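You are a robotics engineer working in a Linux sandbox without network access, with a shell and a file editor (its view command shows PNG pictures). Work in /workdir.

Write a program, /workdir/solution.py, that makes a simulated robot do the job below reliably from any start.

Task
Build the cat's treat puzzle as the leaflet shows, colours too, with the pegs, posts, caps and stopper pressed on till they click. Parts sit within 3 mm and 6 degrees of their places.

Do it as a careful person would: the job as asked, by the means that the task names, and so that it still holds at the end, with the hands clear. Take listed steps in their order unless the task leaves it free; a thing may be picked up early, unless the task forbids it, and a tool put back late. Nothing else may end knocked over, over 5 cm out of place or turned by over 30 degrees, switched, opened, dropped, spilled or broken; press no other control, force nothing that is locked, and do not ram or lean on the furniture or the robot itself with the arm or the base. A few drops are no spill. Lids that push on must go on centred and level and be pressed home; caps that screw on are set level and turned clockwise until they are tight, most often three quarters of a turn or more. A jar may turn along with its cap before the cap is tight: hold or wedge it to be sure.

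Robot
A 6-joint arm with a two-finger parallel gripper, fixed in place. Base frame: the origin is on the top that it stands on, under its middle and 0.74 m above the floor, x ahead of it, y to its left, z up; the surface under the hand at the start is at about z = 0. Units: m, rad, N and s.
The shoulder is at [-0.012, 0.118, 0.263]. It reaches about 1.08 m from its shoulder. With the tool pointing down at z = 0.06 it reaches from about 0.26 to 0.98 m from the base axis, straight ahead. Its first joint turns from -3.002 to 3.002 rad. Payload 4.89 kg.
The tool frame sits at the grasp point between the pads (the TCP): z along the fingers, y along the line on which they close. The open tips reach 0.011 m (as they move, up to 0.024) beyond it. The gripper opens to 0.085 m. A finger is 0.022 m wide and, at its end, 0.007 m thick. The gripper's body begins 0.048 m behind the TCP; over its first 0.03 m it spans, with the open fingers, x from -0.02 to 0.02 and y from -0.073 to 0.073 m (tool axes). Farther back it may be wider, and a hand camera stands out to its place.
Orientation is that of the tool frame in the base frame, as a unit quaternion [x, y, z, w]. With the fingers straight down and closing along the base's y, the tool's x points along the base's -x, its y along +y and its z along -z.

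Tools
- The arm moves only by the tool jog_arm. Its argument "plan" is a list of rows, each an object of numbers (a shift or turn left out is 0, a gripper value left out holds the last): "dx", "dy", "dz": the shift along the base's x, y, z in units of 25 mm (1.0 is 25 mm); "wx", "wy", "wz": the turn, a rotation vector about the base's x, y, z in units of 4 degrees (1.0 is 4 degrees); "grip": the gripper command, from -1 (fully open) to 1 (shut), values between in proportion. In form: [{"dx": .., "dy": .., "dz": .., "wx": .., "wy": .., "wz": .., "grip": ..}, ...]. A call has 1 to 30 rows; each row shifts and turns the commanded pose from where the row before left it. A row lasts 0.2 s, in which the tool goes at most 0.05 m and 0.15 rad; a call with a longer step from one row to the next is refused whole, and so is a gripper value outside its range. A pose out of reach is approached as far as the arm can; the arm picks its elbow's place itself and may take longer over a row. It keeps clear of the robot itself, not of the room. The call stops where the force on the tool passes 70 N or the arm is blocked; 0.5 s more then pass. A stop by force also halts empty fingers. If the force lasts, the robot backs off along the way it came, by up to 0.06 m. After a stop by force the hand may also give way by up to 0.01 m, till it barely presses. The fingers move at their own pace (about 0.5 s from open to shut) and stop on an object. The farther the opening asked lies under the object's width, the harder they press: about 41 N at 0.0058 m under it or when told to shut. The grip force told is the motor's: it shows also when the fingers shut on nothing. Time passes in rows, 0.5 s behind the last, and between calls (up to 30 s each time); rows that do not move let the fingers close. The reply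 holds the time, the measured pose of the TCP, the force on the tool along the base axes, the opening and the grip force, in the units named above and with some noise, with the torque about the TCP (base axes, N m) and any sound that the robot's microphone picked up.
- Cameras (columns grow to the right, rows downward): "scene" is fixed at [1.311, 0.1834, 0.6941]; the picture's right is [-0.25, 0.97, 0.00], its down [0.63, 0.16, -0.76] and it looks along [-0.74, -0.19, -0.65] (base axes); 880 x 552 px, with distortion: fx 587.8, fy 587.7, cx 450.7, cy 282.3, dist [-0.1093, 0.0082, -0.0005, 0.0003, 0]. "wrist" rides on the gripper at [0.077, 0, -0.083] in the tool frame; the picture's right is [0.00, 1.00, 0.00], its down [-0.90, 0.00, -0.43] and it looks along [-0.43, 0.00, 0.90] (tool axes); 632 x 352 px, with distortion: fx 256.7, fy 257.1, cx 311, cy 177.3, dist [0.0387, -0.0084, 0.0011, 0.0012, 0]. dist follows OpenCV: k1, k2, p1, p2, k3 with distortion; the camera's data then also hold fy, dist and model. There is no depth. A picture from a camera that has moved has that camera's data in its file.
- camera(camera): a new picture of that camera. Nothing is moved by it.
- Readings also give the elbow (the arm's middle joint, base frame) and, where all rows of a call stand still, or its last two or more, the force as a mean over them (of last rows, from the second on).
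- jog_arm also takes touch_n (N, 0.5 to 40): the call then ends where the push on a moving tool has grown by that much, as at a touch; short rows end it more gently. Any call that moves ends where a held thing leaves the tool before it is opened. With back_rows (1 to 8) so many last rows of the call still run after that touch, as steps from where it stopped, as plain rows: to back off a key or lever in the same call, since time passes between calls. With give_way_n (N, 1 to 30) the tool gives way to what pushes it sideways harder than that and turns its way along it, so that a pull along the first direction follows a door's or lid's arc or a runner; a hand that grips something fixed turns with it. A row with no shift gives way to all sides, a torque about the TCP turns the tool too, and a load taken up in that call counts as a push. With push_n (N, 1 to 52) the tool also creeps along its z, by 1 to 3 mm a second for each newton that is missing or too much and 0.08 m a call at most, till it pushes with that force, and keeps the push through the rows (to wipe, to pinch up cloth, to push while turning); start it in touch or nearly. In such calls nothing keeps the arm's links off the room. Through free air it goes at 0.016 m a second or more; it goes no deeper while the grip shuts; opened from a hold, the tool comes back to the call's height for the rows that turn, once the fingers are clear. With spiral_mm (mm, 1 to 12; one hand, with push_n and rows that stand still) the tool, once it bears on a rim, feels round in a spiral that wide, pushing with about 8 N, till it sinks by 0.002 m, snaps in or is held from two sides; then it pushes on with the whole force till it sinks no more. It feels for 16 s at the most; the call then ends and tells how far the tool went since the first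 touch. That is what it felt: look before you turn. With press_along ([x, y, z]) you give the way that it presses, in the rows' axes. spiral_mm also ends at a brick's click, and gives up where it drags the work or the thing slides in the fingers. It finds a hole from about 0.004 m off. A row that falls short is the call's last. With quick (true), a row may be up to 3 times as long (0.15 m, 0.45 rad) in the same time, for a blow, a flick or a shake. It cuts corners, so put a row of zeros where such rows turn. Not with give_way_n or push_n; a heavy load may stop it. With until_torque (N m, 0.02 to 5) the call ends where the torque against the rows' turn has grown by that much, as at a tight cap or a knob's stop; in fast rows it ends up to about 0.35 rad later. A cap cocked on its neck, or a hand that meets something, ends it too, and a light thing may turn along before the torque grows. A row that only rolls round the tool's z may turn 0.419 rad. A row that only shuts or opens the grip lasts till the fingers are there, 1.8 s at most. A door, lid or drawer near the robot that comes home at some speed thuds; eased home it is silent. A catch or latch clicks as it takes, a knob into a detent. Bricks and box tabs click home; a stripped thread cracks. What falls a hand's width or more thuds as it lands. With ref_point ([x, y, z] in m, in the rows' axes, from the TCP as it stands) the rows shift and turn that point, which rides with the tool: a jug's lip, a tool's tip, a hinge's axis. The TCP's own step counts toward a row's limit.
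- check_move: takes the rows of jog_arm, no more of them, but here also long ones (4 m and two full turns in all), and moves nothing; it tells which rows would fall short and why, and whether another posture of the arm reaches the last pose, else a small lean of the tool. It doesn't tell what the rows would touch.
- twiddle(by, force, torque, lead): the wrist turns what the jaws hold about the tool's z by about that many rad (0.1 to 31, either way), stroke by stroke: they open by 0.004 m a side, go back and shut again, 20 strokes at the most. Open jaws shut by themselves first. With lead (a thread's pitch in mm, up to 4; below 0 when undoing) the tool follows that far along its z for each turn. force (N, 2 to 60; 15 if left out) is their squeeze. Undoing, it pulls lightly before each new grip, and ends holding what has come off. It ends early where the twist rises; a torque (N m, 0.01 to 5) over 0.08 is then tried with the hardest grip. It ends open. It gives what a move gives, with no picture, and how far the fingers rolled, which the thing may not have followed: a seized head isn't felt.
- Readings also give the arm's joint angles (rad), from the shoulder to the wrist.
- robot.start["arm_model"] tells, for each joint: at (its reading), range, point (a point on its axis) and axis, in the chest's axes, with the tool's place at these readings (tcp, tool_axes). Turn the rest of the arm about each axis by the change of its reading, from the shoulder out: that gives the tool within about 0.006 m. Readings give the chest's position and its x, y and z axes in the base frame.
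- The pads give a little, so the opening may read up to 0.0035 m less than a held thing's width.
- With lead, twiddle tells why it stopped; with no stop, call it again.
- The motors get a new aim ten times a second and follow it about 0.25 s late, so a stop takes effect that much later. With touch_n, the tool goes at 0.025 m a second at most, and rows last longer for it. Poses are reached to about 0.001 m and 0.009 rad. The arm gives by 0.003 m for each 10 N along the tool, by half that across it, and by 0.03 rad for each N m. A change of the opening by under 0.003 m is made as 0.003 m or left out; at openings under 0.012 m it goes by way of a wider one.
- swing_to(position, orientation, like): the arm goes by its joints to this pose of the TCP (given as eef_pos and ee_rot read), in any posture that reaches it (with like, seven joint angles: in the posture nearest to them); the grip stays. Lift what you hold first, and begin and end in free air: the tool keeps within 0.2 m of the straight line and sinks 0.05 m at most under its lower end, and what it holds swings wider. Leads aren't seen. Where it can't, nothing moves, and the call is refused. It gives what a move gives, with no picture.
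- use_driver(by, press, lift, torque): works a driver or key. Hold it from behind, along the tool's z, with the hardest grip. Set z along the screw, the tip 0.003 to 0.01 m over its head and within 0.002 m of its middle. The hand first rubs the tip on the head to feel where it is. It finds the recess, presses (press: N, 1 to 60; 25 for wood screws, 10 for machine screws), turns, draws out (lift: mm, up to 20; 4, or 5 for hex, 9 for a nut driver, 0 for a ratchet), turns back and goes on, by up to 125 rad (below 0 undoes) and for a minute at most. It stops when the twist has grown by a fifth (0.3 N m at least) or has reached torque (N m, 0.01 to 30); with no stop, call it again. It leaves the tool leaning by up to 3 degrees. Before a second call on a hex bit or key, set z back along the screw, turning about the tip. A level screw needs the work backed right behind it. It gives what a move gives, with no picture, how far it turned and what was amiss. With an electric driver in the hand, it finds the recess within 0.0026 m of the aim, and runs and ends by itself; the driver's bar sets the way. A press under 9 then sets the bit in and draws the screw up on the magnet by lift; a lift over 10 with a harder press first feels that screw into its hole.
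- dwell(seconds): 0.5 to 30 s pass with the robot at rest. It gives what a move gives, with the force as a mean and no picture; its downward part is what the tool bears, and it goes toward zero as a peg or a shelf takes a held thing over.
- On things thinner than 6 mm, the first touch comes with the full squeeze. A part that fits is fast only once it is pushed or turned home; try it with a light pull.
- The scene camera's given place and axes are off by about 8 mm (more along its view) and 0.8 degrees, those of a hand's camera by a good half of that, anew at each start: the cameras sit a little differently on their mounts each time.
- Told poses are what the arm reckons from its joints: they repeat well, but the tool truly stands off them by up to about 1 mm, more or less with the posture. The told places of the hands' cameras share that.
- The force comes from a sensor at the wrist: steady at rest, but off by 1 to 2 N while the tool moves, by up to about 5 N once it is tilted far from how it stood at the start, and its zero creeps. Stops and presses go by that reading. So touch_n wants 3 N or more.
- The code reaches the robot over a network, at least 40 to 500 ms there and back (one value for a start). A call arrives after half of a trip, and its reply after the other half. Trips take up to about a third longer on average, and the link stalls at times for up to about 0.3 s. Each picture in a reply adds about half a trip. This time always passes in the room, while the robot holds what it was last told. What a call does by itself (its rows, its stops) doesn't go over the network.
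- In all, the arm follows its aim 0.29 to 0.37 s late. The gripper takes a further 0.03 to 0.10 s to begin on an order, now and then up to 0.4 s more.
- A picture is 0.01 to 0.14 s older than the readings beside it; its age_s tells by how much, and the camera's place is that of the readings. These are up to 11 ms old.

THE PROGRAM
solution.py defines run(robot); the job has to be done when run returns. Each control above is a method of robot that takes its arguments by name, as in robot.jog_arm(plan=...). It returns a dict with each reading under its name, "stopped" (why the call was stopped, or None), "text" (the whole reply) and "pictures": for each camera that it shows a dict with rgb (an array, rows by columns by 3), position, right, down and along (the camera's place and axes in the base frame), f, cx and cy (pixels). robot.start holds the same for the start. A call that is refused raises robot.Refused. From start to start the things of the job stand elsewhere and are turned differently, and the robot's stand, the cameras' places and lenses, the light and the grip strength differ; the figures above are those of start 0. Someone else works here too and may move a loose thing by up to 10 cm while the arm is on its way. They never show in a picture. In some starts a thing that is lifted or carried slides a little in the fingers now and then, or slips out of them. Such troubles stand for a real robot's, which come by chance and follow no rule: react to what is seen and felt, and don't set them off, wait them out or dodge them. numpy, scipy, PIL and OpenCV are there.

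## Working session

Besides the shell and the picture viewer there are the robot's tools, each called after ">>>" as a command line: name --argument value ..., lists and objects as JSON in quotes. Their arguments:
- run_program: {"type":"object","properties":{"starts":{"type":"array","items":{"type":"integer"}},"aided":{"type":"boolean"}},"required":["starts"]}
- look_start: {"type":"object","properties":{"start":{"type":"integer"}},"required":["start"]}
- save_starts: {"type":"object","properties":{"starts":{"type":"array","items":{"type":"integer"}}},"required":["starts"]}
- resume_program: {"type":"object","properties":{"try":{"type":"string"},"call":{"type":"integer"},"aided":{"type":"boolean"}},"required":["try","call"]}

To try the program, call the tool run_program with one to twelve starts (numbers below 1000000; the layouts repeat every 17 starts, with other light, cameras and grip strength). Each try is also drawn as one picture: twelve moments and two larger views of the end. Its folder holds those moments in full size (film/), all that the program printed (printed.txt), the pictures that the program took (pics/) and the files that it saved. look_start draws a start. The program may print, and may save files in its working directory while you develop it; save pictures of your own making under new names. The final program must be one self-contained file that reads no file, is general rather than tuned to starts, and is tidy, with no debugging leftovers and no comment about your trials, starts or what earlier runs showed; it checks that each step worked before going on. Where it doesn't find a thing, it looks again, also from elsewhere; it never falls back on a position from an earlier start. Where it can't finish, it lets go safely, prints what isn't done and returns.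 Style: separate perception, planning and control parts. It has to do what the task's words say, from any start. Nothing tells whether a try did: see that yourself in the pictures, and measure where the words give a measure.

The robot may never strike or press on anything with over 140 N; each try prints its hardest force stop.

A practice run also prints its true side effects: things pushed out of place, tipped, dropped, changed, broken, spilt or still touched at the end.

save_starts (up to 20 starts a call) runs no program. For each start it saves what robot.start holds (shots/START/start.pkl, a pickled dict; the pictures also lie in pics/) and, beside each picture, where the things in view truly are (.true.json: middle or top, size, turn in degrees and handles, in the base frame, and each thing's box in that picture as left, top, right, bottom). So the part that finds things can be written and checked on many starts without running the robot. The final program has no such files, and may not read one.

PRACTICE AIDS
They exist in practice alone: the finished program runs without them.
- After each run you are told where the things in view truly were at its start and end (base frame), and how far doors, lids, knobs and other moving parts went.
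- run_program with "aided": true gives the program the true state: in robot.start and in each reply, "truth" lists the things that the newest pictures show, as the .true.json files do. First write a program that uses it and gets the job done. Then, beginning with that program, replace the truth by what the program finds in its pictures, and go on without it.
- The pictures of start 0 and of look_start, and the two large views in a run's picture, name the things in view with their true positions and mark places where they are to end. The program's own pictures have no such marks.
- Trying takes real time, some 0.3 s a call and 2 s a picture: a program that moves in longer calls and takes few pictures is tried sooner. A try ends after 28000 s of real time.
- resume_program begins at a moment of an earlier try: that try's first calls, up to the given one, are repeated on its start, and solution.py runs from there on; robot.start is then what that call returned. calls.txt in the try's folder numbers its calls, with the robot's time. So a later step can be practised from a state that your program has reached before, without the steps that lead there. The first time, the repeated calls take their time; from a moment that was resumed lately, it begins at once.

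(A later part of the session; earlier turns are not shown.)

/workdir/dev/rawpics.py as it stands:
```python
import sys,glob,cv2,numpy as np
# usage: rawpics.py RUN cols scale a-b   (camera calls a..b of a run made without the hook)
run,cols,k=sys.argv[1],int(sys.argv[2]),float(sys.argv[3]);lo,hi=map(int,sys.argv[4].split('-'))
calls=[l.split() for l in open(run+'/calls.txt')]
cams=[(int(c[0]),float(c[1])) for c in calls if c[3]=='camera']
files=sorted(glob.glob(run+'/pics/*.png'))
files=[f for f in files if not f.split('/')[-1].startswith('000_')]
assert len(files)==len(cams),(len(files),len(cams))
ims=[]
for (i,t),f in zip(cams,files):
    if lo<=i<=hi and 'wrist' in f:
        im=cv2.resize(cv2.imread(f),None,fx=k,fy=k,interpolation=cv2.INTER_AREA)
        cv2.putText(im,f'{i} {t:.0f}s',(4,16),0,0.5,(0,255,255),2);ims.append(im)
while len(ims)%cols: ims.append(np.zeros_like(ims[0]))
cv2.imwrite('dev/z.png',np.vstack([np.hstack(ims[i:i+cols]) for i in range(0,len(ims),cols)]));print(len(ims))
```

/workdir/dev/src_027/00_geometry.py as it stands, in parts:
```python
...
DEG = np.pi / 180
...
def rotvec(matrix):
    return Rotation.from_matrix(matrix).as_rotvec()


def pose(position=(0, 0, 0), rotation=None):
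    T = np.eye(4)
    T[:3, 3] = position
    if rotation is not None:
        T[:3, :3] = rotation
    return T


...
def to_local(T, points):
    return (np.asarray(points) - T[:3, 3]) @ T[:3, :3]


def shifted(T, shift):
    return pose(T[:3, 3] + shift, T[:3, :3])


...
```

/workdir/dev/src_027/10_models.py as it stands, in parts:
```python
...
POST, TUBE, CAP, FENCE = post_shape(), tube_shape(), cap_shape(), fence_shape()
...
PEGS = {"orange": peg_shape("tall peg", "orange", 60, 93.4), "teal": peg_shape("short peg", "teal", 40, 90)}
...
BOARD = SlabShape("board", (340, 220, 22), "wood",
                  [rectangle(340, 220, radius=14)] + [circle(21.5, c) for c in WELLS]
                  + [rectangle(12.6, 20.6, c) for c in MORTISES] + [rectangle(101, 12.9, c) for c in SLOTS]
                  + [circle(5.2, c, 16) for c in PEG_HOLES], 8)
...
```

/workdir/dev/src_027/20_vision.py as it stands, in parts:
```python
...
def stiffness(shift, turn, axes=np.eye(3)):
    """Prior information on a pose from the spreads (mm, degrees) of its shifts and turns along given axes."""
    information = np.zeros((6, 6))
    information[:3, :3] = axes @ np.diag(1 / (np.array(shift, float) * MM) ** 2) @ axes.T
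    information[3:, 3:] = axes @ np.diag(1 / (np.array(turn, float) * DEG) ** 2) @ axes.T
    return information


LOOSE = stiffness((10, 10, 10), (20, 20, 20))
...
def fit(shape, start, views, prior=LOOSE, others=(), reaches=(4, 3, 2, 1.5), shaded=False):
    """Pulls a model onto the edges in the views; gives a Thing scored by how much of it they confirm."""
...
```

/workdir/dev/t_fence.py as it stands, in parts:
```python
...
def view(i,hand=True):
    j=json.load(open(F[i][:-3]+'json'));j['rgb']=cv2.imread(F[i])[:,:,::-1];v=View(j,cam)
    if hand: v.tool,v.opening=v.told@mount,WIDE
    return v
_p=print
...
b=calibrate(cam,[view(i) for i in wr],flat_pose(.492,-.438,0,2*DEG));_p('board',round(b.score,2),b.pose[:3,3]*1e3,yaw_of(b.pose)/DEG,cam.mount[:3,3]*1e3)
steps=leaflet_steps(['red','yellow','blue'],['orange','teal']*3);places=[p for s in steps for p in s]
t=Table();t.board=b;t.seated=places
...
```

View /workdir/dev/z.png

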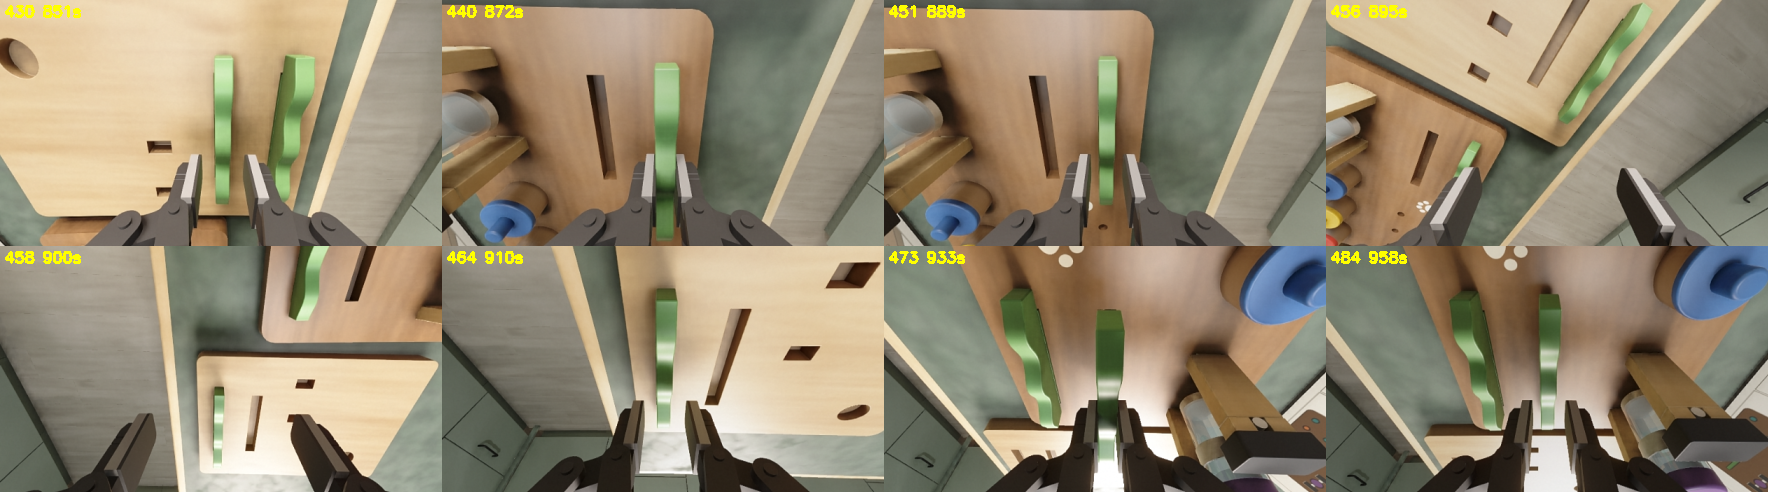

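```bash
cd /workdir && export OMP_NUM_THREADS=1 && python dev/rawpics.py runs/027_start410 3 1.0 484-520 && cat src/10_models.py | sed -n 1,480p
```

```text
12

# ======================================================================================
# Models of the things (outlines are given in mm; a part's origin is the middle of its foot)
# ======================================================================================

@dataclass
class Edges:
    """Sample points on edges, with their directions and the normals of the two faces that meet there."""
    points: np.ndarray
    tangents: np.ndarray
    first: np.ndarray
    second: np.ndarray
    crease: np.ndarray          # how well the edge shows when both faces are in view

    def __getitem__(self, pick):
        return Edges(*(a[pick] for a in vars(self).values()))

    def moved(self, T):
        R = T[:3, :3].T
        return Edges(apply(T, self.points), self.tangents @ R, self.first @ R, self.second @ R, self.crease)

    @staticmethod
    def of(points, tangents, first, second, crease=1.0):
        shape = np.shape(points)
        return Edges(*(np.broadcast_to(a, shape) for a in (points, tangents, first, second)),
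                     np.broadcast_to(crease, shape[:1]))

    @staticmethod
    def joined(pieces):
        return Edges(*(np.concatenate(a) for a in zip(*(vars(p).values() for p in pieces))))


def rectangle(width, length, centre=(0, 0), radius=0.0):
    """Counter-clockwise outline of a rectangle with rounded corners."""
    corners = []
    for k, (a, b) in enumerate(((1, 1), (-1, 1), (-1, -1), (1, -1))):
        for t in (k + (np.linspace(0, 1, 5) if radius else np.zeros(1))) * np.pi / 2:
            corners.append((a * (width / 2 - radius) + radius * np.cos(t), b * (length / 2 - radius) + radius * np.sin(t)))
    return np.array(corners) + centre


def circle(radius, centre=(0, 0), count=24):
    t = np.arange(count) * 2 * np.pi / count
    return np.c_[np.cos(t), np.sin(t)] * radius / np.cos(np.pi / count) + centre


def sides_of(outline):
    """Directions, outward normals and lengths of a counter-clockwise outline's sides."""
    step = np.roll(outline, -1, axis=0) - outline
    along = unit(step)
    return along, np.c_[along[:, 1], -along[:, 0]], np.linalg.norm(step, axis=1)


def spread(length, spacing):
    count = max(1, round(length / spacing))
    return (np.arange(count) + 0.5) * length / count


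def walk(outline, spacing):
    """Evenly spaced points along an outline, with directions and outward normals, in the plane z = 0."""
    along, out, length = sides_of(outline)
    ends = np.cumsum(length)
    s = spread(ends[-1], spacing)
    side = np.searchsorted(ends, s)
    points = outline[side] + along[side] * (s - ends[side] + length[side])[:, None]
    return [np.c_[a, np.zeros(len(s))] for a in (points, along[side], out[side])]


def outline_distance(outline, points):
    """Signed distance of 2D points from an outline (negative inside)."""
    nearest = np.full(len(points), np.inf)
    inside = np.zeros(len(points), bool)
    for a, b in zip(outline, np.roll(outline, -1, axis=0)):
        side, offset = b - a, points - a
        share = np.clip(offset @ side / (side @ side), 0, 1)
        nearest = np.minimum(nearest, np.linalg.norm(offset - share[:, None] * side, axis=1))
        if side[1]:
            inside ^= ((offset[:, 1] >= 0) != (points[:, 1] >= b[1])) & (offset[:, 0] < offset[:, 1] * side[0] / side[1])
    return np.where(inside, -nearest, nearest)


def corners(low, high):
    return np.array(list(itertools.product(*zip(low, high))))


def box_distance(points, low, high):
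    excess = np.maximum(low - points, points - high)
    return np.linalg.norm(np.maximum(excess, 0), axis=-1) + np.minimum(excess.max(axis=-1), 0)


def box_hides(points, eye, low, high):
    """Whether the box lies between each point and the eye."""
    ray = eye - points
    ray = np.where(np.abs(ray) < 1e-9, 1e-9, ray)
    a, b = (low - points) / ray, (high - points) / ray
    enter, leave = np.minimum(a, b).max(axis=-1), np.maximum(a, b).min(axis=-1)
    return (enter < leave) & (leave > 0) & (enter < 1)


ACROSS_X = pose(rotation=np.c_[Y, Z, X])
ACROSS_Y = pose(rotation=np.c_[X, Z, -Y])


class Prism:
    """An outline drawn out along the z axis of its frame, perhaps with a pocket (a Prism) in its lower face."""

    def __init__(self, outline, low, high, frame=np.eye(4), pocket=None):
        self.outline, self.low, self.high = np.array(outline) * MM, low * MM, high * MM
        self.frame, self.pocket = frame, pocket

    def distance(self, points):
        p = to_local(self.frame, points)
        d = np.c_[outline_distance(self.outline, p[:, :2]), np.maximum(self.low - p[:, 2], p[:, 2] - self.high)]
        d = np.linalg.norm(np.maximum(d, 0), axis=1) + np.minimum(d.max(axis=1), 0)
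        return np.maximum(d, -self.pocket.distance(p)) if self.pocket else d

    def edges(self, spacing):
        points, along, out = walk(self.outline, spacing)
        pieces = [Edges.of(points + Z * self.low, along, out, -Z), Edges.of(points + Z * self.high, along, out, Z)]
        if self.pocket:
            points, along, _ = walk(self.pocket.outline, spacing)
            pieces.append(Edges.of(points + Z * self.low, along, -Z, -Z, 3.0))
        normals = np.c_[sides_of(self.outline)[1], np.zeros(len(self.outline))]
        heights = self.low + spread(self.high - self.low, spacing)
        for k, corner in enumerate(self.outline):
            if normals[k - 1] @ normals[k] < 0.8:
                pieces.append(Edges.of(np.r_[corner, 0] + np.outer(heights, Z), Z, normals[k - 1], normals[k]))
        return Edges.joined(pieces).moved(self.frame)


class Lathe:
    """A counter-clockwise (radius, height) profile turned about the z axis of its frame."""

    def __init__(self, profile, frame=np.eye(4)):
        self.profile, self.frame = np.array(profile, float) * MM, frame
        along, out, length = sides_of(self.profile)
        rows = [np.r_[self.profile[k] + s * along[k], along[k], out[k]] for k in range(len(length))
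                if out[k, 0] > 0.3 for s in spread(length[k], 2.5 * MM)]
        self.flank = np.array(rows)

    def distance(self, points):
        p = to_local(self.frame, points)
        mirrored = np.where(self.profile[:, :1] > 0, self.profile, self.profile - (1, 0))
        return outline_distance(mirrored, np.c_[np.hypot(p[:, 0], p[:, 1]), p[:, 2]])

    @staticmethod
    def _turned(rz, angle):
        rz = np.broadcast_to(rz, (len(angle), 2))
        return np.c_[rz[:, 0] * np.cos(angle), rz[:, 0] * np.sin(angle), rz[:, 1]]

    def edges(self, spacing):
        out = sides_of(self.profile)[1]
        pieces = []
        for k, corner in enumerate(self.profile):
            if corner[0] > 0:
                t = spread(2 * np.pi, spacing / corner[0])
                pieces.append(Edges.of(self._turned(corner, t), self._turned((1, 0), t + np.pi / 2),
                                       self._turned(out[k - 1], t), self._turned(out[k], t),
                                       float(out[k - 1] @ out[k] < 0.4)))
        return Edges.joined(pieces).moved(self.frame)

    def limbs(self, eye):
        """The lines along which the round flanks turn away from the eye."""
        e, f = to_local(self.frame, eye), self.flank
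        cosine = (f[:, 0] - f[:, 5] * (e[2] - f[:, 1]) / f[:, 4]) / max(np.hypot(e[0], e[1]), 1e-6)
        f, opening = f[np.abs(cosine) < 1], np.arccos(cosine[np.abs(cosine) < 1])
        f, t = np.r_[f, f], np.arctan2(e[1], e[0]) + np.r_[opening, -opening]
        normal = self._turned(f[:, 4:], t)
        return Edges.of(self._turned(f[:, :2], t), self._turned(f[:, 2:4], t), normal, normal).moved(self.frame)


@dataclass(eq=False)
class Pinch:
    """A place where the pads can hold a part: a patch in the plane midway between them (mm)."""
    line: np.ndarray            # along which the pads close
    width: float
    low: tuple                  # the patch's corners
    high: tuple
    penalty: float = 0.0


class PartShape:
    """A loose part: its solids, colour and symmetry, the ways to hold it and to put it down, and for a round one the
    tilts (degrees) in which it rests on a level face."""
    MARGIN = 8 * MM

    def __init__(self, name, size, colour, solids, pinches, put_downs, rests=None, clear=(), crease=0.5, clarity=1.0):
        self.name, self.colour, self.pinches, self.put_downs = name, colour, pinches, put_downs
        self.rests, self.is_round, self.clarity = rests, rests is not None, clarity
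        self.spins = [flat_pose(0, 0, 0, turn * DEG) for turn in range(0, 360, 15 if self.is_round else 180)]
        self.high = np.array(size) * MM * (0.5, 0.5, 1)
        self.low = self.high * (-1, -1, 0)
        self.centre = (self.low + self.high) / 2
        self.radius = np.linalg.norm(self.high - self.centre)
        self.origin = self.low - self.MARGIN
        counts = np.ceil((self.high + self.MARGIN - self.origin) / MM).astype(int) + 1
        grid = np.indices(counts).reshape(3, -1).T * MM + self.origin
        opaque = np.min([s.distance(grid) for s in solids], axis=0)
        whole = np.min([opaque] + [s.distance(grid) for s in clear], axis=0)
        self.field = whole.reshape(counts).astype(np.float32)
        self.opaque = (opaque < -0.75 * MM).reshape(counts)
        self.lathes = [s for s in (*solids, *clear) if isinstance(s, Lathe)]
        edges = Edges.joined([s.edges(2.5 * MM) for s in (*solids, *clear)])
        self.edges = edges[self.distance(edges.points + unit(edges.first + edges.second) * MM) > 0.3 * MM]
        self.edges.crease = self.edges.crease * crease
        self.core = self._scattered(grid[opaque < -1.2 * MM], 24)
        self.surface = grid[np.abs(whole) < 0.55 * MM]
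        self.skin = np.r_[self._scattered(self.surface, 120), self.edges.points[::2]]

    @staticmethod
    def _scattered(points, count):
        chosen, nearest = [], np.linalg.norm(points - points.mean(axis=0), axis=1)
        for _ in range(count):
            chosen.append(points[nearest.argmax()])
            nearest = np.minimum(nearest, np.linalg.norm(points - chosen[-1], axis=1))
        return np.array(chosen)

    def distance(self, points):
        near = np.clip(points, self.origin, self.high + self.MARGIN)
        inner = ndimage.map_coordinates(self.field, ((near - self.origin) / MM).T, order=1, mode="nearest")
        return inner + np.linalg.norm(points - near, axis=1) * 0.8

    def hides(self, points, eye):
        hidden = box_hides(points, eye, self.low, self.high)
        start = points[hidden]
        ray = unit(eye - start)
        first = np.maximum(((self.centre - start) * ray).sum(axis=1) - self.radius, MM)
        steps = first[:, None] + np.arange(0, 2 * self.radius, 1.3 * MM)
        cell = ((start - self.origin)[:, None] + steps[..., None] * ray[:, None]) / MM + 0.5
        cell = np.clip(cell.astype(int), 0, np.array(self.opaque.shape) - 1)
        hidden[hidden] = self.opaque[cell[..., 0], cell[..., 1], cell[..., 2]].any(axis=1)
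        return hidden

    def visible_edges(self, eye):
        """Points, directions and weights of the edges that an eye (in the part's frame) sees."""
        edges = Edges.joined([self.edges] + [lathe.limbs(eye) for lathe in self.lathes])
        sight = unit(eye - edges.points)
        a, b = (edges.first * sight).sum(axis=1), (edges.second * sight).sum(axis=1)
        weight = np.where(np.minimum(a, b) < 0.01, 1.0, edges.crease)
        keep = np.flatnonzero((np.maximum(a, b) > -0.01) & (weight > 0)
                              & (np.abs((edges.tangents * sight).sum(axis=1)) < 0.97))
        keep = keep[~self.hides(edges.points[keep], eye)]
        return edges.points[keep], edges.tangents[keep], weight[keep]

    def lowest(self, rotation):
        """Height of the lowest point over the origin when the part is turned so."""
        return (self.skin @ rotation[2]).min()

    def nearest_rest(self, up):
        """Of the part's own directions that point up when it rests on a level face, the one nearest to a given one."""
        if self.is_round:
            ups = [unit(up * (1, 1, 0) + 1e-9 * X) * np.sin(tilt * DEG) + Z * np.cos(tilt * DEG) for tilt in self.rests]
        else:
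            ups = [X, Y, Z, -X, -Y, -Z]
        return max(ups, key=up.dot)


class SlabShape:
    """A plate whose top face bears lines: the board, a tray or the leaflet."""
    is_round, clarity = False, 1.0

    def __init__(self, name, size, colour, outlines, spacing, frame=np.eye(4), plain_sides=False):
        self.name, self.colour, self.frame, self.plain_sides = name, colour, frame, plain_sides
        self.high = np.array(size) * MM * (0.5, 0.5, 1)
        self.low = self.high * (-1, -1, 0)
        self.centre = apply(frame, (self.low + self.high) / 2)
        self.radius = np.linalg.norm(self.high - self.low) / 2
        lines = [walk(o * MM, min(spacing * MM, sides_of(o * MM)[2].sum() / 16)) for o in outlines]
        self.points = apply(frame, np.concatenate([line[0] for line in lines]) + Z * self.high[2])
        self.tangents = np.concatenate([line[1] for line in lines]) @ frame[:3, :3].T
        inner = itertools.product(np.linspace(-0.9, 0.9, 7), np.linspace(-0.9, 0.9, 5), [1])
        self.core = apply(frame, np.array(list(inner)) * self.high)
        self.surface = apply(frame, square_grid(1, 0.02) * self.high + Z * self.high[2])
        self.outline = np.c_[outlines[0] * MM, np.full(len(outlines[0]), self.high[2])]

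    def distance(self, points):
        return box_distance(to_local(self.frame, points), self.low, self.high)

    def hides(self, points, eye):
        return box_hides(to_local(self.frame, points), to_local(self.frame, eye), self.low + MM, self.high - MM)

    def visible_edges(self, eye):
        count = len(self.points) if to_local(self.frame, eye)[2] > 0.03 else 0
        points, tangents, weight = self.points[:count], self.tangents[:count], np.ones(count)
        if self.plain_sides:
            facing = ((eye - points) * np.cross(tangents, Z)).sum(axis=1) > 0
            return (np.r_[points, points[facing] * (1, 1, 0)], np.r_[tangents, tangents[facing]],
                    np.r_[np.where(facing, 0.5, 1.0), 0.5 * weight[facing]])
        return points, tangents, weight


def tilted(axis, *degrees, extra=0.0):
    """Ways to put a part down, tilted about an axis of its own, with costs that favour those nearer upright."""
    return [(rot(sign * axis * tilt * DEG), extra + (tilt / 45) ** 2)
            for tilt in degrees for sign in ((1, -1) if tilt else (1,))]


def peg_shape(name, colour, height, lying_tilt):
    profile = [(0, 0), (3.4, 0), (4.8, 1.5), (4.8, 12), (9, 12), (9, 24), (7.05, height - 3), (6.2, height - 0.9),
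               (4.4, height), (0, height)]
    pinches = [Pinch(Y, 18, (0, 0, 13), (0, 0, height - 4))]
    for skew, way in itertools.product(np.array([0, 11, -11, 21, -21]) * DEG, (1, -1)):
        radii, heights = np.array(profile).T * [[abs(np.sin(skew))], [np.cos(skew)]]
        aside = max(3, height / 2 * abs(np.sin(skew)) - 3)
        pinches.append(Pinch(way * rot(X * skew) @ Z, round((heights + radii).max() - (heights - radii).min(), 1),
                             (-3, -aside, height / 2), (3, aside, height / 2), 1 + 8 * abs(skew)))
    return PartShape(name, (18, 18, height), colour, [Lathe(profile)], pinches, tilted(Y, 90), (0, lying_tilt))


def cover_shape(colour):
    profile = [(0, 0), (17.2, 0), (17.2, 7), (22, 7), (22, 11.2), (21.2, 12), (7, 12), (7, 24.8), (5.8, 26), (0, 26)]
    pinches = [Pinch(Y, 14, (0, 0, 13), (0, 0, 25)), Pinch(Y, 44, (0, 0, 7), (0, 0, 12), 2.5)]
    return PartShape(colour + " cover", (44, 44, 26), colour, [Lathe(profile)], pinches,
                     tilted(Y, 0, 25, 50, 135, 180), (0, 180))


def post_shape():
    outline = [(-10, 0), (10, 0), (10, 14), (15, 14), (15, 90), (4.5, 90), (4.5, 72), (-4.5, 72), (-4.5, 90), (-15, 90),
               (-15, 14), (-10, 14)]
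    pinches = [Pinch(X, 12, (0, -15, 45), (0, 15, 74)), Pinch(Y, 30, (-6, 0, 45), (6, 0, 85), 1.0)]
    return PartShape("post", (12, 30, 90), None, [Prism(outline, -6, 6, ACROSS_X)], pinches,
                     tilted(Y, 0, 90) + tilted(X, 90), crease=0.7)


def tube_shape():
    axle = [(0, 15), (6, 15), (6, 28), (3.5, 28), (3.5, 41), (0, 41)]
    solids = [Lathe([(0, 0), (16, 0), (16, 8), (0, 8)]), Lathe([(13, 40), (16.2, 40), (16.2, 52), (13, 52)])]
    solids += [Lathe(axle, flat_pose(0, 0, 46 * MM, turn) @ ACROSS_X) for turn in (0, np.pi)]
    wall = Lathe([(13, 8), (16, 8), (16, 64), (13, 64)])
    pinches = [Pinch(Y, 32.4, (0, 0, 38), (0, 0, 63)), Pinch(X, 32.4, (0, 0, 2), (0, 0, 34), 2.0),
               Pinch(X, 32.4, (0, 0, 54), (0, 0, 63), 2.0)]
    put_downs = tilted(X, 0, 90) + tilted(X, 15, extra=1) + tilted(Y, 15, extra=1)
    return PartShape("tube", (82, 33, 64), "white", solids, pinches, put_downs, clear=[wall], crease=0.7, clarity=0.8)


def cap_shape():
    outline = [(9.25, 17.25), (8.25, 18.25), (-8.25, 18.25), (-9.25, 17.25)]
    block = Prism(outline + [(-x, -y) for x, y in outline], 0, 12.6, pocket=Prism(rectangle(12.6, 30.6), -9, 10))
    pinches = [Pinch(Y, 37, (-9.5, 0, 0), (9.5, 0, 13)), Pinch(X, 19, (0, -18.5, 0), (0, 18.5, 13), 1.5)]
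    put_downs = tilted(Y, 0, 25, 90, 180) + tilted(X, 25) + tilted(X, 90, extra=5)
    return PartShape("cap", (19, 37, 13.4), "black", [block], pinches, put_downs, crease=0.3)


def fence_shape():
    crest = [(x, 36 + 4 * np.cos(x * 3 * np.pi / 64)) for x in np.linspace(64, -64, 25)]
    outline = [(-64, 12), (-50, 12), (-50, 0), (50, 0), (50, 12), (64, 12)] + crest
    pinches = [Pinch(Y, 12, (-30, 0, 13), (30, 0, 36))]
    pinches += [Pinch(way * Z, 40, (x - 5, -6, 20), (x + 5, 6, 20), 1.5) for x in (-42.7, 0, 42.7) for way in (1, -1)]
    return PartShape("fence", (128, 12, 40), "green", [Prism(outline, -6, 6, ACROSS_Y)], pinches,
                     tilted(Y, 0, 90) + tilted(X, 90, extra=10))


POST, TUBE, CAP, FENCE = post_shape(), tube_shape(), cap_shape(), fence_shape()
STOPPER = PartShape("stopper", (32, 32, 17), "purple",
                    [Lathe([(0, 0), (12.6, 0), (12.6, 7), (16, 7), (16, 15.8), (14.8, 17), (0, 17)])],
                    [Pinch(Y, 32, (0, 0, 7), (0, 0, 16))], tilted(Y, 0, 25, 45, 64, 90, 180), (0, 64, 90, 180))
CUP = PartShape("cup", (42, 42, 34), None, [Lathe([(0, 0), (20.7, 0), (21, 34), (18.3, 34), (18.3, 3), (0, 3)])],
                [Pinch(Y, 42, (0, 0, 3), (0, 0, 34))], tilted(Y, 0, 25, 90, 180), (0, 90, 180), crease=0.8, clarity=0.9)
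COVERS = {colour: cover_shape(colour) for colour in ("red", "yellow", "blue")}
PEGS = {"orange": peg_shape("tall peg", "orange", 60, 93.4), "teal": peg_shape("short peg", "teal", 40, 90)}
KIT = {POST: 2, TUBE: 1, CAP: 2, STOPPER: 1, CUP: 3, FENCE: 2, **dict.fromkeys(COVERS.values(), 1),
       **dict.fromkeys(PEGS.values(), 3)}

# Places on the board, mm from its middle.
WELLS = [(-128, 62), (-62, 62), (4, 62)]
MORTISES, SPINNER = [(70, 56), (140, 56)], (105, 56)
SLOTS = [(78, -26), (78, -78)]
PEG_HOLES = [(x, y) for y in (-22, -76) for x in (-138, -92, -46)]
BOARD = SlabShape("board", (340, 220, 22), "wood",
                  [rectangle(340, 220, radius=14)] + [circle(21.5, c) for c in WELLS]
                  + [rectangle(12.6, 20.6, c) for c in MORTISES] + [rectangle(101, 12.9, c) for c in SLOTS]
                  + [circle(5.2, c, 16) for c in PEG_HOLES], 8)
TRAY = SlabShape("tray", (210, 280, 18), "wood", [rectangle(210, 280, radius=10)], 8, plain_sides=True)

# The leaflet's origin is the middle of its lower edge; PLAN is its picture of the board from above.
PLAN_CENTRE, PLAN_SCALE = np.array([124.5, -106]), 0.312
PLAN_OUTLINE = rectangle(340 * PLAN_SCALE, 220 * PLAN_SCALE, radius=4)
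PLAN = SlabShape("plan", (340 * PLAN_SCALE, 220 * PLAN_SCALE, 0), None, [PLAN_OUTLINE], 3)
LEAFLET = SlabShape("leaflet", (424, 300, 3), "paper",
                    [rectangle(424, 300), PLAN_OUTLINE + PLAN_CENTRE, rectangle(408, 88, (0, -13)),
                     rectangle(204, 176, (0, 31))], 12, pose(rotation=rot(X * 60 * DEG)) @ pose((0, 0.15, -3 * MM)))


@dataclass(eq=False)
class Place:
    """Where a part belongs on the board."""
    shape: PartShape
    spot: tuple                 # its foot when it is home, mm
    depth: float                # how far it goes in, mm
    clicks: bool = False
    bases: tuple = ()           # the places of the parts that it sits on
    catch: float = 3.6          # once it is this near to home (mm) it is in its hole, though it may not have clicked
    lean: float = 62            # how far the hand may lean as it sets the part in, degrees

    @property
    def pose(self):
        return pose(np.array(self.spot) * MM)

    def __str__(self):
        return f"the {self.shape.name} at ({self.spot[0]}, {self.spot[1]}) mm on the board"


def leaflet_steps(cover_colours, peg_colours):
    """The places in the order of the leaflet's steps; within a step the order is free."""
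    posts = [Place(POST, (*xy, 8), 14, True) for xy in MORTISES]
    tube = Place(TUBE, (*SPINNER, 37.3), 21, False, tuple(posts))
    caps = [Place(CAP, (*post.spot[:2], 90), 8, True, (post, tube), lean=23) for post in posts]
    cups = [Place(CUP, (*xy, 10), 12, lean=42) for xy in WELLS]
    return [posts, [tube], caps, [Place(STOPPER, (*SPINNER, 94.3), 7, True, (tube,), lean=32)], cups,
            [Place(COVERS[colour], (*cup.spot[:2], 37), 7, False, (cup,)) for colour, cup in zip(cover_colours, cups)],
            [Place(FENCE, (*xy, 10), 12) for xy in SLOTS],
            [Place(PEGS[colour], (*xy, 10), 12, True, catch=8) for colour, xy in zip(peg_colours, PEG_HOLES)]]


@dataclass(eq=False)
class Thing:
    shape: object
    pose: np.ndarray
    score: float = 0.0          # the share of it that pictures confirmed
    evidence: float = 0.0       # how much of the pictures it explained
    seen: float = 0.0           # how many of its edge points they could show

    @property
    def centre(self):
        return apply(self.pose, self.shape.centre)

    @property
    def tilt(self):
        return angle_between(self.pose[:3, 2], Z)

    def distance(self, points):
        return self.shape.distance(to_local(self.pose, points))

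    def hides(self, points, eye):
        return self.shape.hides(to_local(self.pose, points), to_local(self.pose, eye))

    def bears(self, other):
        return self.distance(other.centre[None] * (1, 1, 0))[0] < MM


def tip_reach(opening):
    """How far the fingertips reach beyond the TCP at an opening; the fingers swing on links."""
    link = 57.15 * MM
    return 24 * MM - link + np.sqrt(link ** 2 - (opening / 2 - 6 * MM) ** 2)


@functools.lru_cache(maxsize=None)
def hand_boxes(opening):
    """The hand as boxes (low corner, high corner) in the tool frame; the first two are the pads."""
    w, tip = opening / MM / 2, tip_reach(opening) / MM
    finger = [((-11, w, tip - 37.5), (11, w + 7, tip)),
              ((-8, w + 7, tip - 12), (8, w + 11.5, tip - 2)),
              ((-9, w + 7, tip - 40), (9, w + 14, tip - 12)),
              ((-18, w, tip - 54), (18, w + 33, tip - 38)),
              ((-19.5, w / 2, -66), (19.5, w + 33, tip - 52)),
              ((-19.5, 0, -98), (19.5, 73, -58))]
    boxes = []
    for low, high in finger:
        boxes += [(low, high), ((low[0], -high[1], low[2]), (high[0], -low[1], high[2]))]
    boxes += [((-18, -25, -100), (18, 25, -48)), ((-36, -36, -150), (36, 36, -98)),
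              ((-56, -17, -118), (-30, 17, -81)), ((61, -15, -118), (98, 15, -80)), ((36, -6, -126), (62, 6, -104))]
    return np.array(boxes) * MM


def pad_edges(opening):
    """Points, directions and weights of the edges of the open pads that the wrist camera sees against the table."""
    w, tip = opening / MM / 2 + 0.2, tip_reach(opening) / MM
    lines = [([(-11, w, tip - back) for back in range(3, 30, 3)], Z), ([(x, w, tip) for x in range(-8, 9, 2)], X),
             ([(9.7, w + out, tip - 0.9) for out in np.arange(1.5, 6, 0.75)], Y)]
    points = np.array([np.multiply(p, (1, side, 1)) for line, _ in lines for p in line for side in (1, -1)]) * MM
    return points, np.array([along for line, along in lines for _ in line * 2]), np.full(len(points), 2.0)


# The robot's stand: its plate, its pole and the arm's foot, as boxes.
STAND = np.array([((-0.14, -0.235, 0), (0.15, 0.145, 0.105)), ((-0.125, -0.205, 0), (-0.055, -0.135, 1.0)),
                  ((-0.005, -0.065, 0), (0.125, 0.065, 0.33))])
POLE, POLE_RADIUS = np.array([-0.09, -0.17]), 0.026
```

View /workdir/dev/z.png

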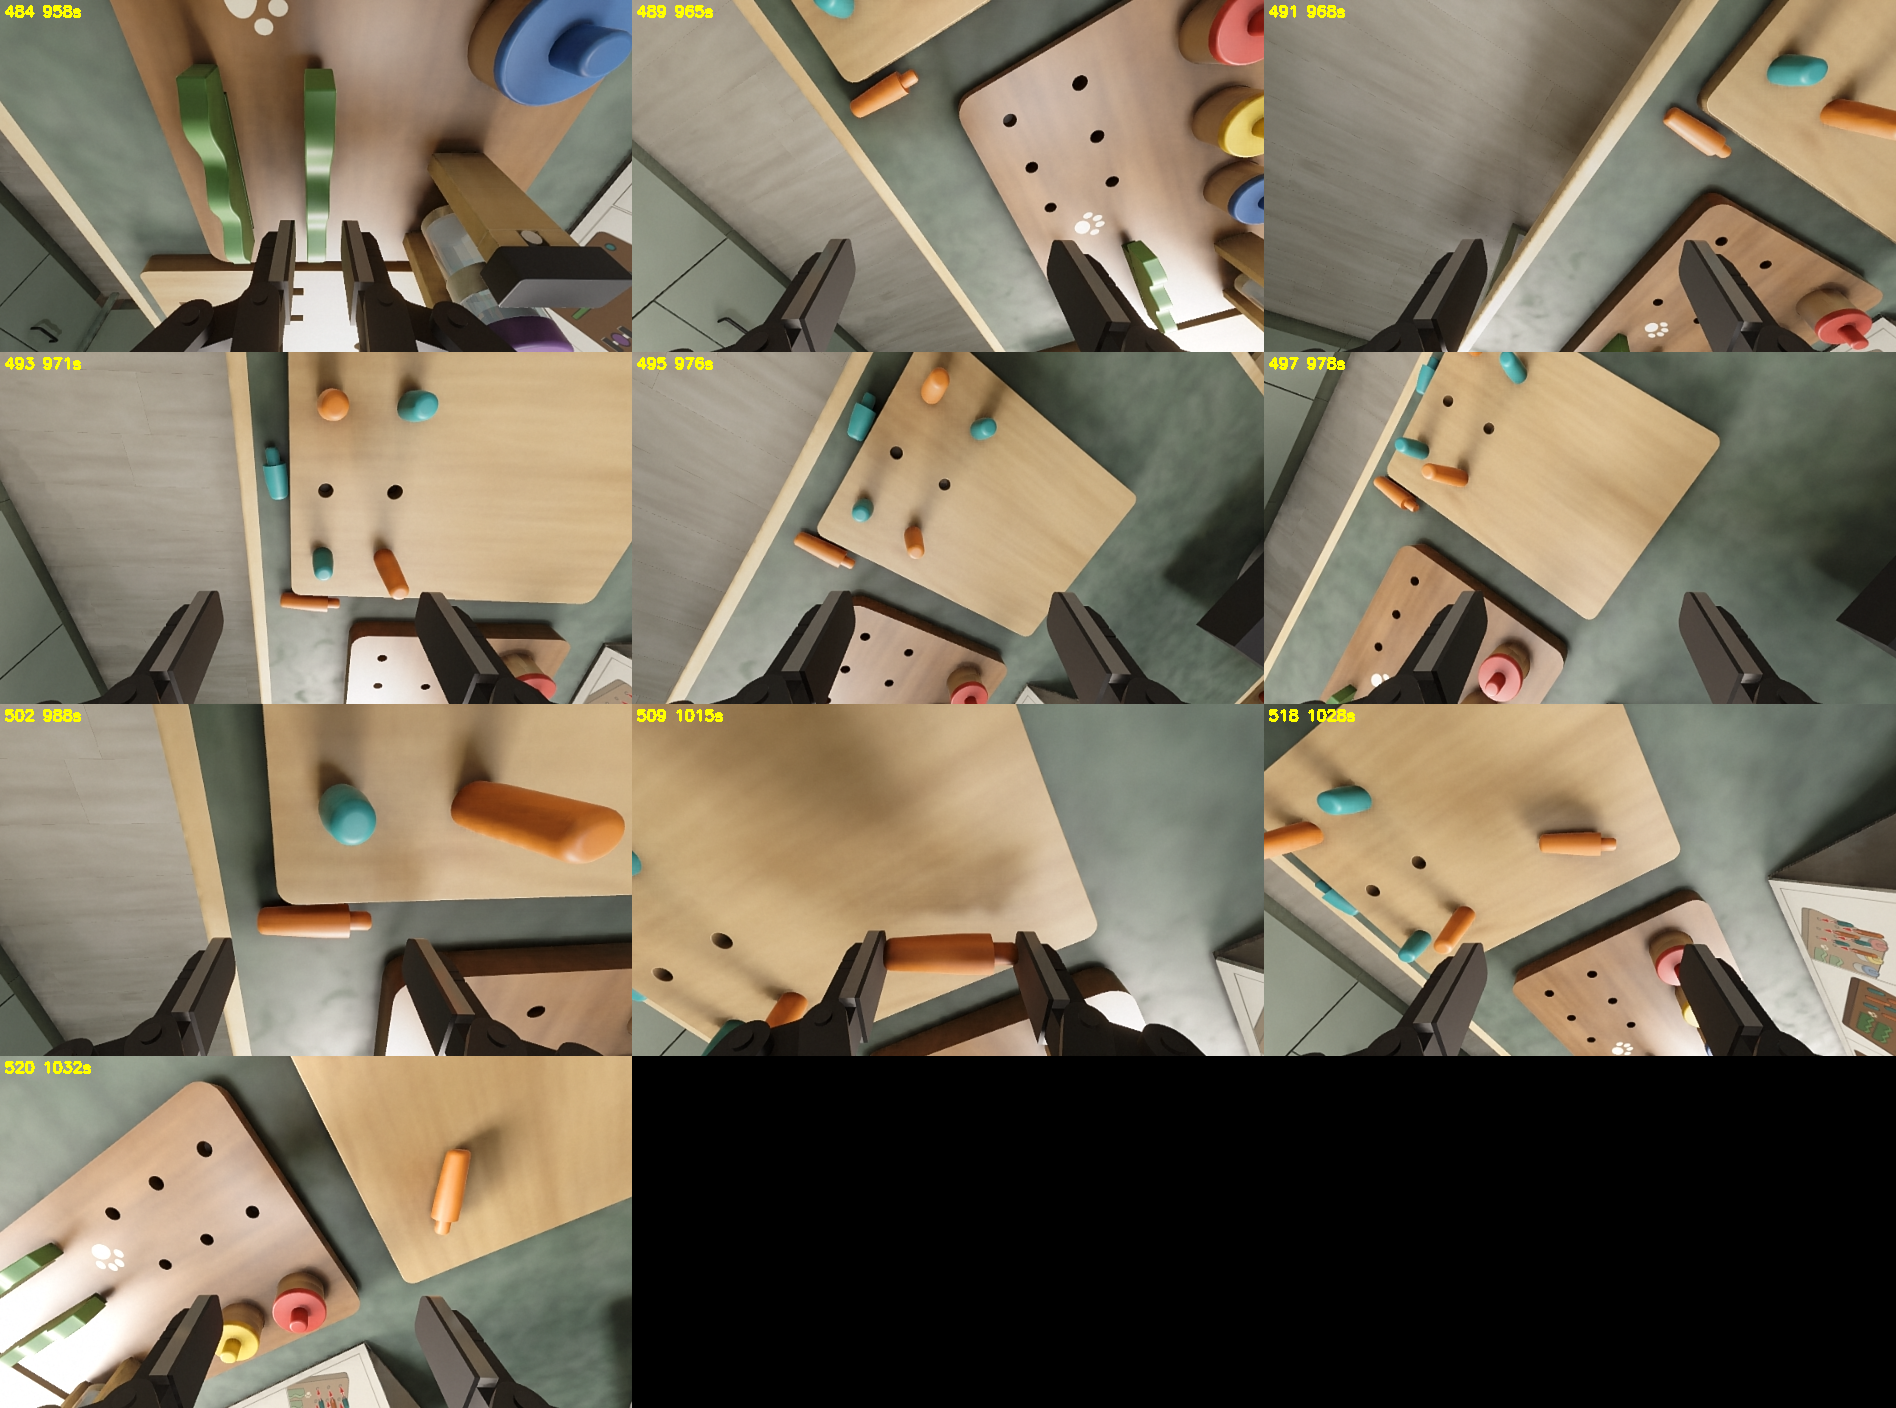

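```bash
cd /workdir && export OMP_NUM_THREADS=1 && cat > dev/t_fence2.py <<'EOF'
exec(open('/workdir/dev/t_fence.py').read().split("for name,ids in")[0])
for name,ids in (('484',(484,)),('451',(451,)),('484,489,520',(484,489,520)),('489,520',(489,520))):
    vs=[view(i) for i in ids]
    for v,i in zip(vs,ids):
        if i in (484,451): v.opening=0.03
    B=fit(BOARD,b.pose,vs,stiffness((1.5,1.5,.15),(.03,.03,.6)),t.parts,(7,5,3,2,1.5))
    for place in steps[6]:
        home=B.pose@place.pose;others=[t.home(p) for p in places if p is not place and p.shape not in PEGS.values()]
        part=max((fit(FENCE,shifted(home,Z*r),vs,LOOSE,others,(6,4,3,2,1.5)) for r in (0,.006,.012)),key=lambda t:t.score)
        st=fit(place.shape, home, vs, stiffness((0.3, 0.3, 0.2), (0.5, 0.5, 0.5)), others, (3, 2, 1.5), shaded=True)
        _p(name,place.spot,'score %.2f'%part.score,'middle off',(to_local(home,part.centre)-FENCE.centre)*1e3,'turn',rotvec(home[:3,:3].T@part.pose[:3,:3])/DEG,'board',(B.pose-b.pose)[:3,3]*1e3,'stiff %.2f'%st.score,round(st.seen))
EOF
python dev/t_fence2.py; cat src/60_control.py
```

```text
board 0.95 [ 491.46 -437.74   -1.05] 1.5381196751117758 [-3.11 -6.1   6.54]
484 (78, -26, 10) score 0.72 middle off [-0.44 -0.79  3.34] turn [-1.01  8.14 -0.04] board [ 0.86 -0.07 -0.06] stiff 0.66 208
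484 (78, -78, 10) score 0.57 middle off [ 2.74 -2.91 -3.24] turn [-4.27 -1.43  0.55] board [ 0.86 -0.07 -0.06] stiff 0.50 170
451 (78, -26, 10) score 0.11 middle off [ 0.2   2.54 -3.31] turn [ 5.57 10.21  2.58] board [ 0.48 -0.01  0.03] stiff 0.07 144
451 (78, -78, 10) score 0.87 middle off [ 0.41 -0.43 -0.5 ] turn [-0.04  0.43  0.02] board [ 0.48 -0.01  0.03] stiff 0.86 124
484,489,520 (78, -26, 10) score 0.38 middle off [-0.1  -0.32  9.61] turn [1.07 3.05 0.13] board [ 0.48  0.   -0.12] stiff 0.37 473
484,489,520 (78, -78, 10) score 0.48 middle off [ 1.13 -0.27 -0.33] turn [0.34 0.03 0.1 ] board [ 0.48  0.   -0.12] stiff 0.60 254
489,520 (78, -26, 10) score 0.30 middle off [-1.07 -0.47  9.66] turn [1.23 3.94 0.34] board [ 0.4   0.08 -0.12] stiff 0.36 276
489,520 (78, -78, 10) score 0.52 middle off [ 3.61 -0.41 -1.24] turn [ 0.25 -0.89  0.21] board [ 0.4   0.08 -0.12] stiff 0.74 96


# ======================================================================================
# Control: the arm, the fingers and the cameras
# ======================================================================================

STILL = {"dx": 0.0}
STIFFNESS = 3000.0              # of the arm against a push from below, N/m


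class Setback(Exception):
    """A step did not work and has to be planned anew."""


class NoWay(Setback):
    """The arm has no clear way to any of the poses that it was offered."""


class Hand:
    """Moves the arm and the fingers, takes pictures, and keeps the newest readings."""

    def __init__(self, robot):
        self.robot = robot
        self.arm = Arm(robot.start["arm_model"], np.array(robot.start["chest position"]))
        self.wrist_camera, self.scene_camera = Camera(), Camera()
        self.clicked = False
        self._note(robot.start)
        self.idle_force = self.force

    def _note(self, reply):
        self.reply = reply
        self.tool = pose(reply["eef_pos"], Rotation.from_quat(reply["ee_rot"]).as_matrix())
        self.opening = round(reply["width"], 4)
        self.force = np.array(reply["mean force"] if "mean force" in reply else reply["ft_force"])
        self.squeeze = reply["finger_force"]
        self.clicked = self.clicked or "snap" in str(reply.get("heard"))

    def _rows(self, legs):
        rows, last = [], self.tool
        for leg in legs:
            rows += [STILL] * (2 if rows else 0)
            for T in leg:
                step = np.r_[(T[:3, 3] - last[:3, 3]) / 0.025, rotvec(T[:3, :3] @ last[:3, :3].T) / (4 * DEG)]
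                rows.append(dict(zip(("dx", "dy", "dz", "wx", "wy", "wz"), step.tolist())))
                last = T
        return rows

    def _jog(self, rows, per_call=30, **options):
        """Runs rows; tells whether they all ran."""
        for first in range(0, len(rows), per_call):
            try:
                self._note(self.robot.jog_arm(plan=rows[first:first + per_call], **options))
            except self.robot.Refused as refusal:
                raise Setback(f"a move was refused ({refusal})") from None
            if self.reply["stopped"]:
                return False
        return True

    def _line(self, goal, step):
        """Poses on the straight way to a goal, at most a step apart."""
        shift, turn = goal[:3, 3] - self.tool[:3, 3], rotvec(goal[:3, :3] @ self.tool[:3, :3].T)
        count = int(np.ceil(max(np.linalg.norm(shift) / step, np.linalg.norm(turn) / (10 * step), 1)))
        shares = np.arange(1, count + 1) / count
        return [pose(self.tool[:3, 3] + t * shift, rot(t * turn) @ self.tool[:3, :3]) for t in shares]

    def can_follow(self, poses):
        picks = np.unique(np.r_[np.linspace(0, len(poses) - 1, 26).round(), max(len(poses) - 2, 0)].astype(int))
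        try:
            return not self.robot.check_move(plan=self._rows([[poses[k] for k in picks]])).get("would fall short")
        except self.robot.Refused:
            return True

    def follow(self, legs):
        """Runs through free air along legs of poses, pausing at the corners between them."""
        if not self._jog(self._rows(legs) + [STILL]):
            raise Setback(f"a move was stopped ({self.reply['stopped']})")
        if legs and gap(self.tool, legs[-1][-1])[0] > 0.03:
            raise Setback("a move fell short")

    def creep(self, way):
        """Follows poses slowly, ready to stop at a light touch; tells whether it got through. The calls are short since
        the force's zero drifts as the hand tilts."""
        return self._jog(self._rows([way]) + [STILL], 12, touch_n=4.5)

    def withdraw(self, height):
        """Goes straight up, gently at first."""
        first = min(height, 0.016)
        leg = self._line(shifted(self.tool, Z * first), 0.004)
        self.follow([leg + glide(leg[-1], shifted(leg[-1], Z * (height - first)))])

    def feel(self, goal, force, step=0.005):
        """Goes straight toward a pose until it is there or something pushes back; tells whether something did."""
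        return not self._jog(self._rows([self._line(goal, step)]), touch_n=force)

    def tap(self, over, depth, force):
        """Rises, moves to a pose and goes down from there by some depth, or until something pushes back."""
        way = [shifted(self.tool, Z * (over[2, 3] - self.tool[2, 3]) * share) for share in (0.5, 1)]
        self._jog(self._rows([way, [over]]) + [STILL])
        self.feel(shifted(self.tool, -depth * Z), force, 2.5 * MM)

    def settle(self, goal, point=np.zeros(3)):
        """Corrects the pose in free air until a point of the tool is where it would be in a goal pose."""
        if gap(self.tool, goal)[1] > 0.4 * DEG:
            self._jog(self._rows([self._line(goal, 0.005)]) + [STILL])
        for _ in range(2):
            error = apply(goal, point) - apply(self.tool, point)
            if np.abs(error[:2]).max() > 0.6 * MM or abs(error[2]) > 2 * MM:
                self._jog(self._rows([self._line(shifted(self.tool, error), 0.005)]) + [STILL])
        if np.linalg.norm(apply(goal, point) - apply(self.tool, point)) > 4 * MM:
            raise Setback("the hand does not get to its place")
        self.idle_force = self.force

    def push(self, force, rows=8, **options):
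        self._jog([STILL] * rows, push_n=force, press_along=[0, 0, -1], **options)

    def relax(self):
        """Rises until the hand no longer presses down."""
        for _ in range(4):
            load = self.force[2] - self.idle_force[2]
            if load < 3:
                return
            self._jog(self._rows([self._line(shifted(self.tool, Z * max((load - 1) / STIFFNESS, MM)), 0.004)]) + [STILL])

    def set_opening(self, opening):
        if abs(opening - self.opening) > 1.5 * MM:
            self._jog([{"grip": float(np.clip(1 - 2 * opening / WIDE, -1, 1))}])

    def wrist_view(self):
        return View(self.robot.camera(camera="wrist")["pictures"]["wrist"], self.wrist_camera, self.tool, self.opening)

    def scene_view(self):
        return View(self.robot.camera(camera="scene")["pictures"]["scene"], self.scene_camera)


class Pilot:
    """Takes the hand, with what it carries, from place to place."""

    def __init__(self, hand, table):
        self.hand, self.table = hand, table
        self.load = self.pinch = None           # the held part, in the tool frame, and how it is held

    def room(self, *without):
        return Room(self.hand.arm, [t for t in self.table.parts + self.table.slabs if t not in without])

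    def rise(self):
        height = CRUISE - lowest_point(self.hand.tool, self.hand.opening, self.load)
        if height > 3 * MM:
            self.hand.withdraw(height)

    def check_load(self):
        """Notes it if the held part has left the fingers."""
        if self.load and self.hand.opening < self.pinch.width * MM - 5 * MM:
            print(f"the {self.load.shape.name} has slipped out")
            self.table.lose(Thing(self.load.shape, self.hand.tool @ self.load.pose))
            self.load = None

    def look_at_load(self):
        """Fits the held part to a new view; gives the view and how far the part is from where it was thought to be."""
        view = self.hand.wrist_view()
        self.check_load()
        if not self.load:
            raise Setback("the hand is empty")
        before, now = self.load, fit_load(self.load, view)
        self.load = now if now.score > LOST else before
        return view, (np.linalg.norm(self.load.centre - before.centre), gap(self.load.pose, before.pose)[1])

    def is_feasible(self, room, way):
        """Has the robot check a way that comes near to the arm's limits."""
        return room.arm_room(way).min() > 0.04 or self.hand.can_follow(way)

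    def carry(self, options, ends):
        """Takes the held part to the first of some options that there is a way to, if possible low."""
        hand, room = self.hand, self.room()
        for option in options[:4]:
            goal, onward = ends(option)
            way = plan_carry(room, hand.tool, goal, hand.opening, self.load)
            if way and self.is_feasible(room, way + [onward]):
                print("      carry", len(way), "rows, foot", np.round([1e3 * lowest_point(T, hand.opening, self.load) for T in way[::max(len(way) // 8, 1)]]))  # DEV
                if hand.creep(way):
                    return option
                print("      bump", hand.reply["stopped"], hand.force)  # DEV
                hand.withdraw(0.03)
                self.look_at_load()
                raise Setback("the carried part met something")
        return self.go(options, ends)

    def go(self, options, ends=lambda T: (T, T), opening=None):
        """Goes to the first of some options that there is a clear way to, feeling its way down; gives that option.
        Each option has two ends: the pose to go to, and one under it that the arm has to reach afterward."""
        hand, room = self.hand, self.room()
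        self.rise()
        for option in itertools.islice(options, 20):
            goal, onward = ends(option)
            if opening:
                hand.set_opening(opening(option))
                self.rise()
            above = over_parts(goal, hand.opening, self.load)
            legs = plan_path(room, hand.tool, above, hand.opening, self.load)
            if legs is not None and self.is_feasible(room, [T for leg in legs for T in leg] + [goal, onward]):
                hand.follow(legs)
                if above[2, 3] > goal[2, 3] + MM and hand.feel(goal, 8):
                    raise Setback(f"the way down was stopped ({hand.reply['stopped']})")
                return option
            print("      no way:", legs is not None)  # DEV
        raise NoWay("there is no clear way for the arm")

    def look(self, eyes, points, yaws=None):
        """A list with the view of some points from the best of some places; empty if the arm gets to none."""
        self.rise()
        if not self.load:
            self.hand.set_opening(WIDE)
        try:
            self.go(view_poses(self.room(), self.hand.tool, eyes, points, yaws))
        except Setback:
            return []
        return [self.hand.wrist_view()]

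    def look_round(self, point, count, hiding):
        """Near views of a point from several sides."""
        views = []
        for _ in range(count):
            views += self.look(eyes_round(point, hiding, [v.eye for v in views]), square_grid(0.03, 0.03) + point)
        return views

    def look_over(self, frame, sides=((-1, -1), (-1, 1), (1, 1), (1, -1))):
        """Views that together cover an area somewhat larger than a tray."""
        sides = [np.r_[side, 0] for side in sides]
        first = np.argmin([np.linalg.norm(apply(frame, side * 0.1) - self.hand.tool[:3, 3]) for side in sides])
        views = []
        for side in sides[first:] + sides[:first]:
            eye = apply(frame, side * (0.08, 0.11, 0) + 0.25 * Z)
            views += self.look(eyes_near(eye), apply(frame, square_grid(0.12, 0.06) + side * (0.03, 0.05, 0)))
        return views
```

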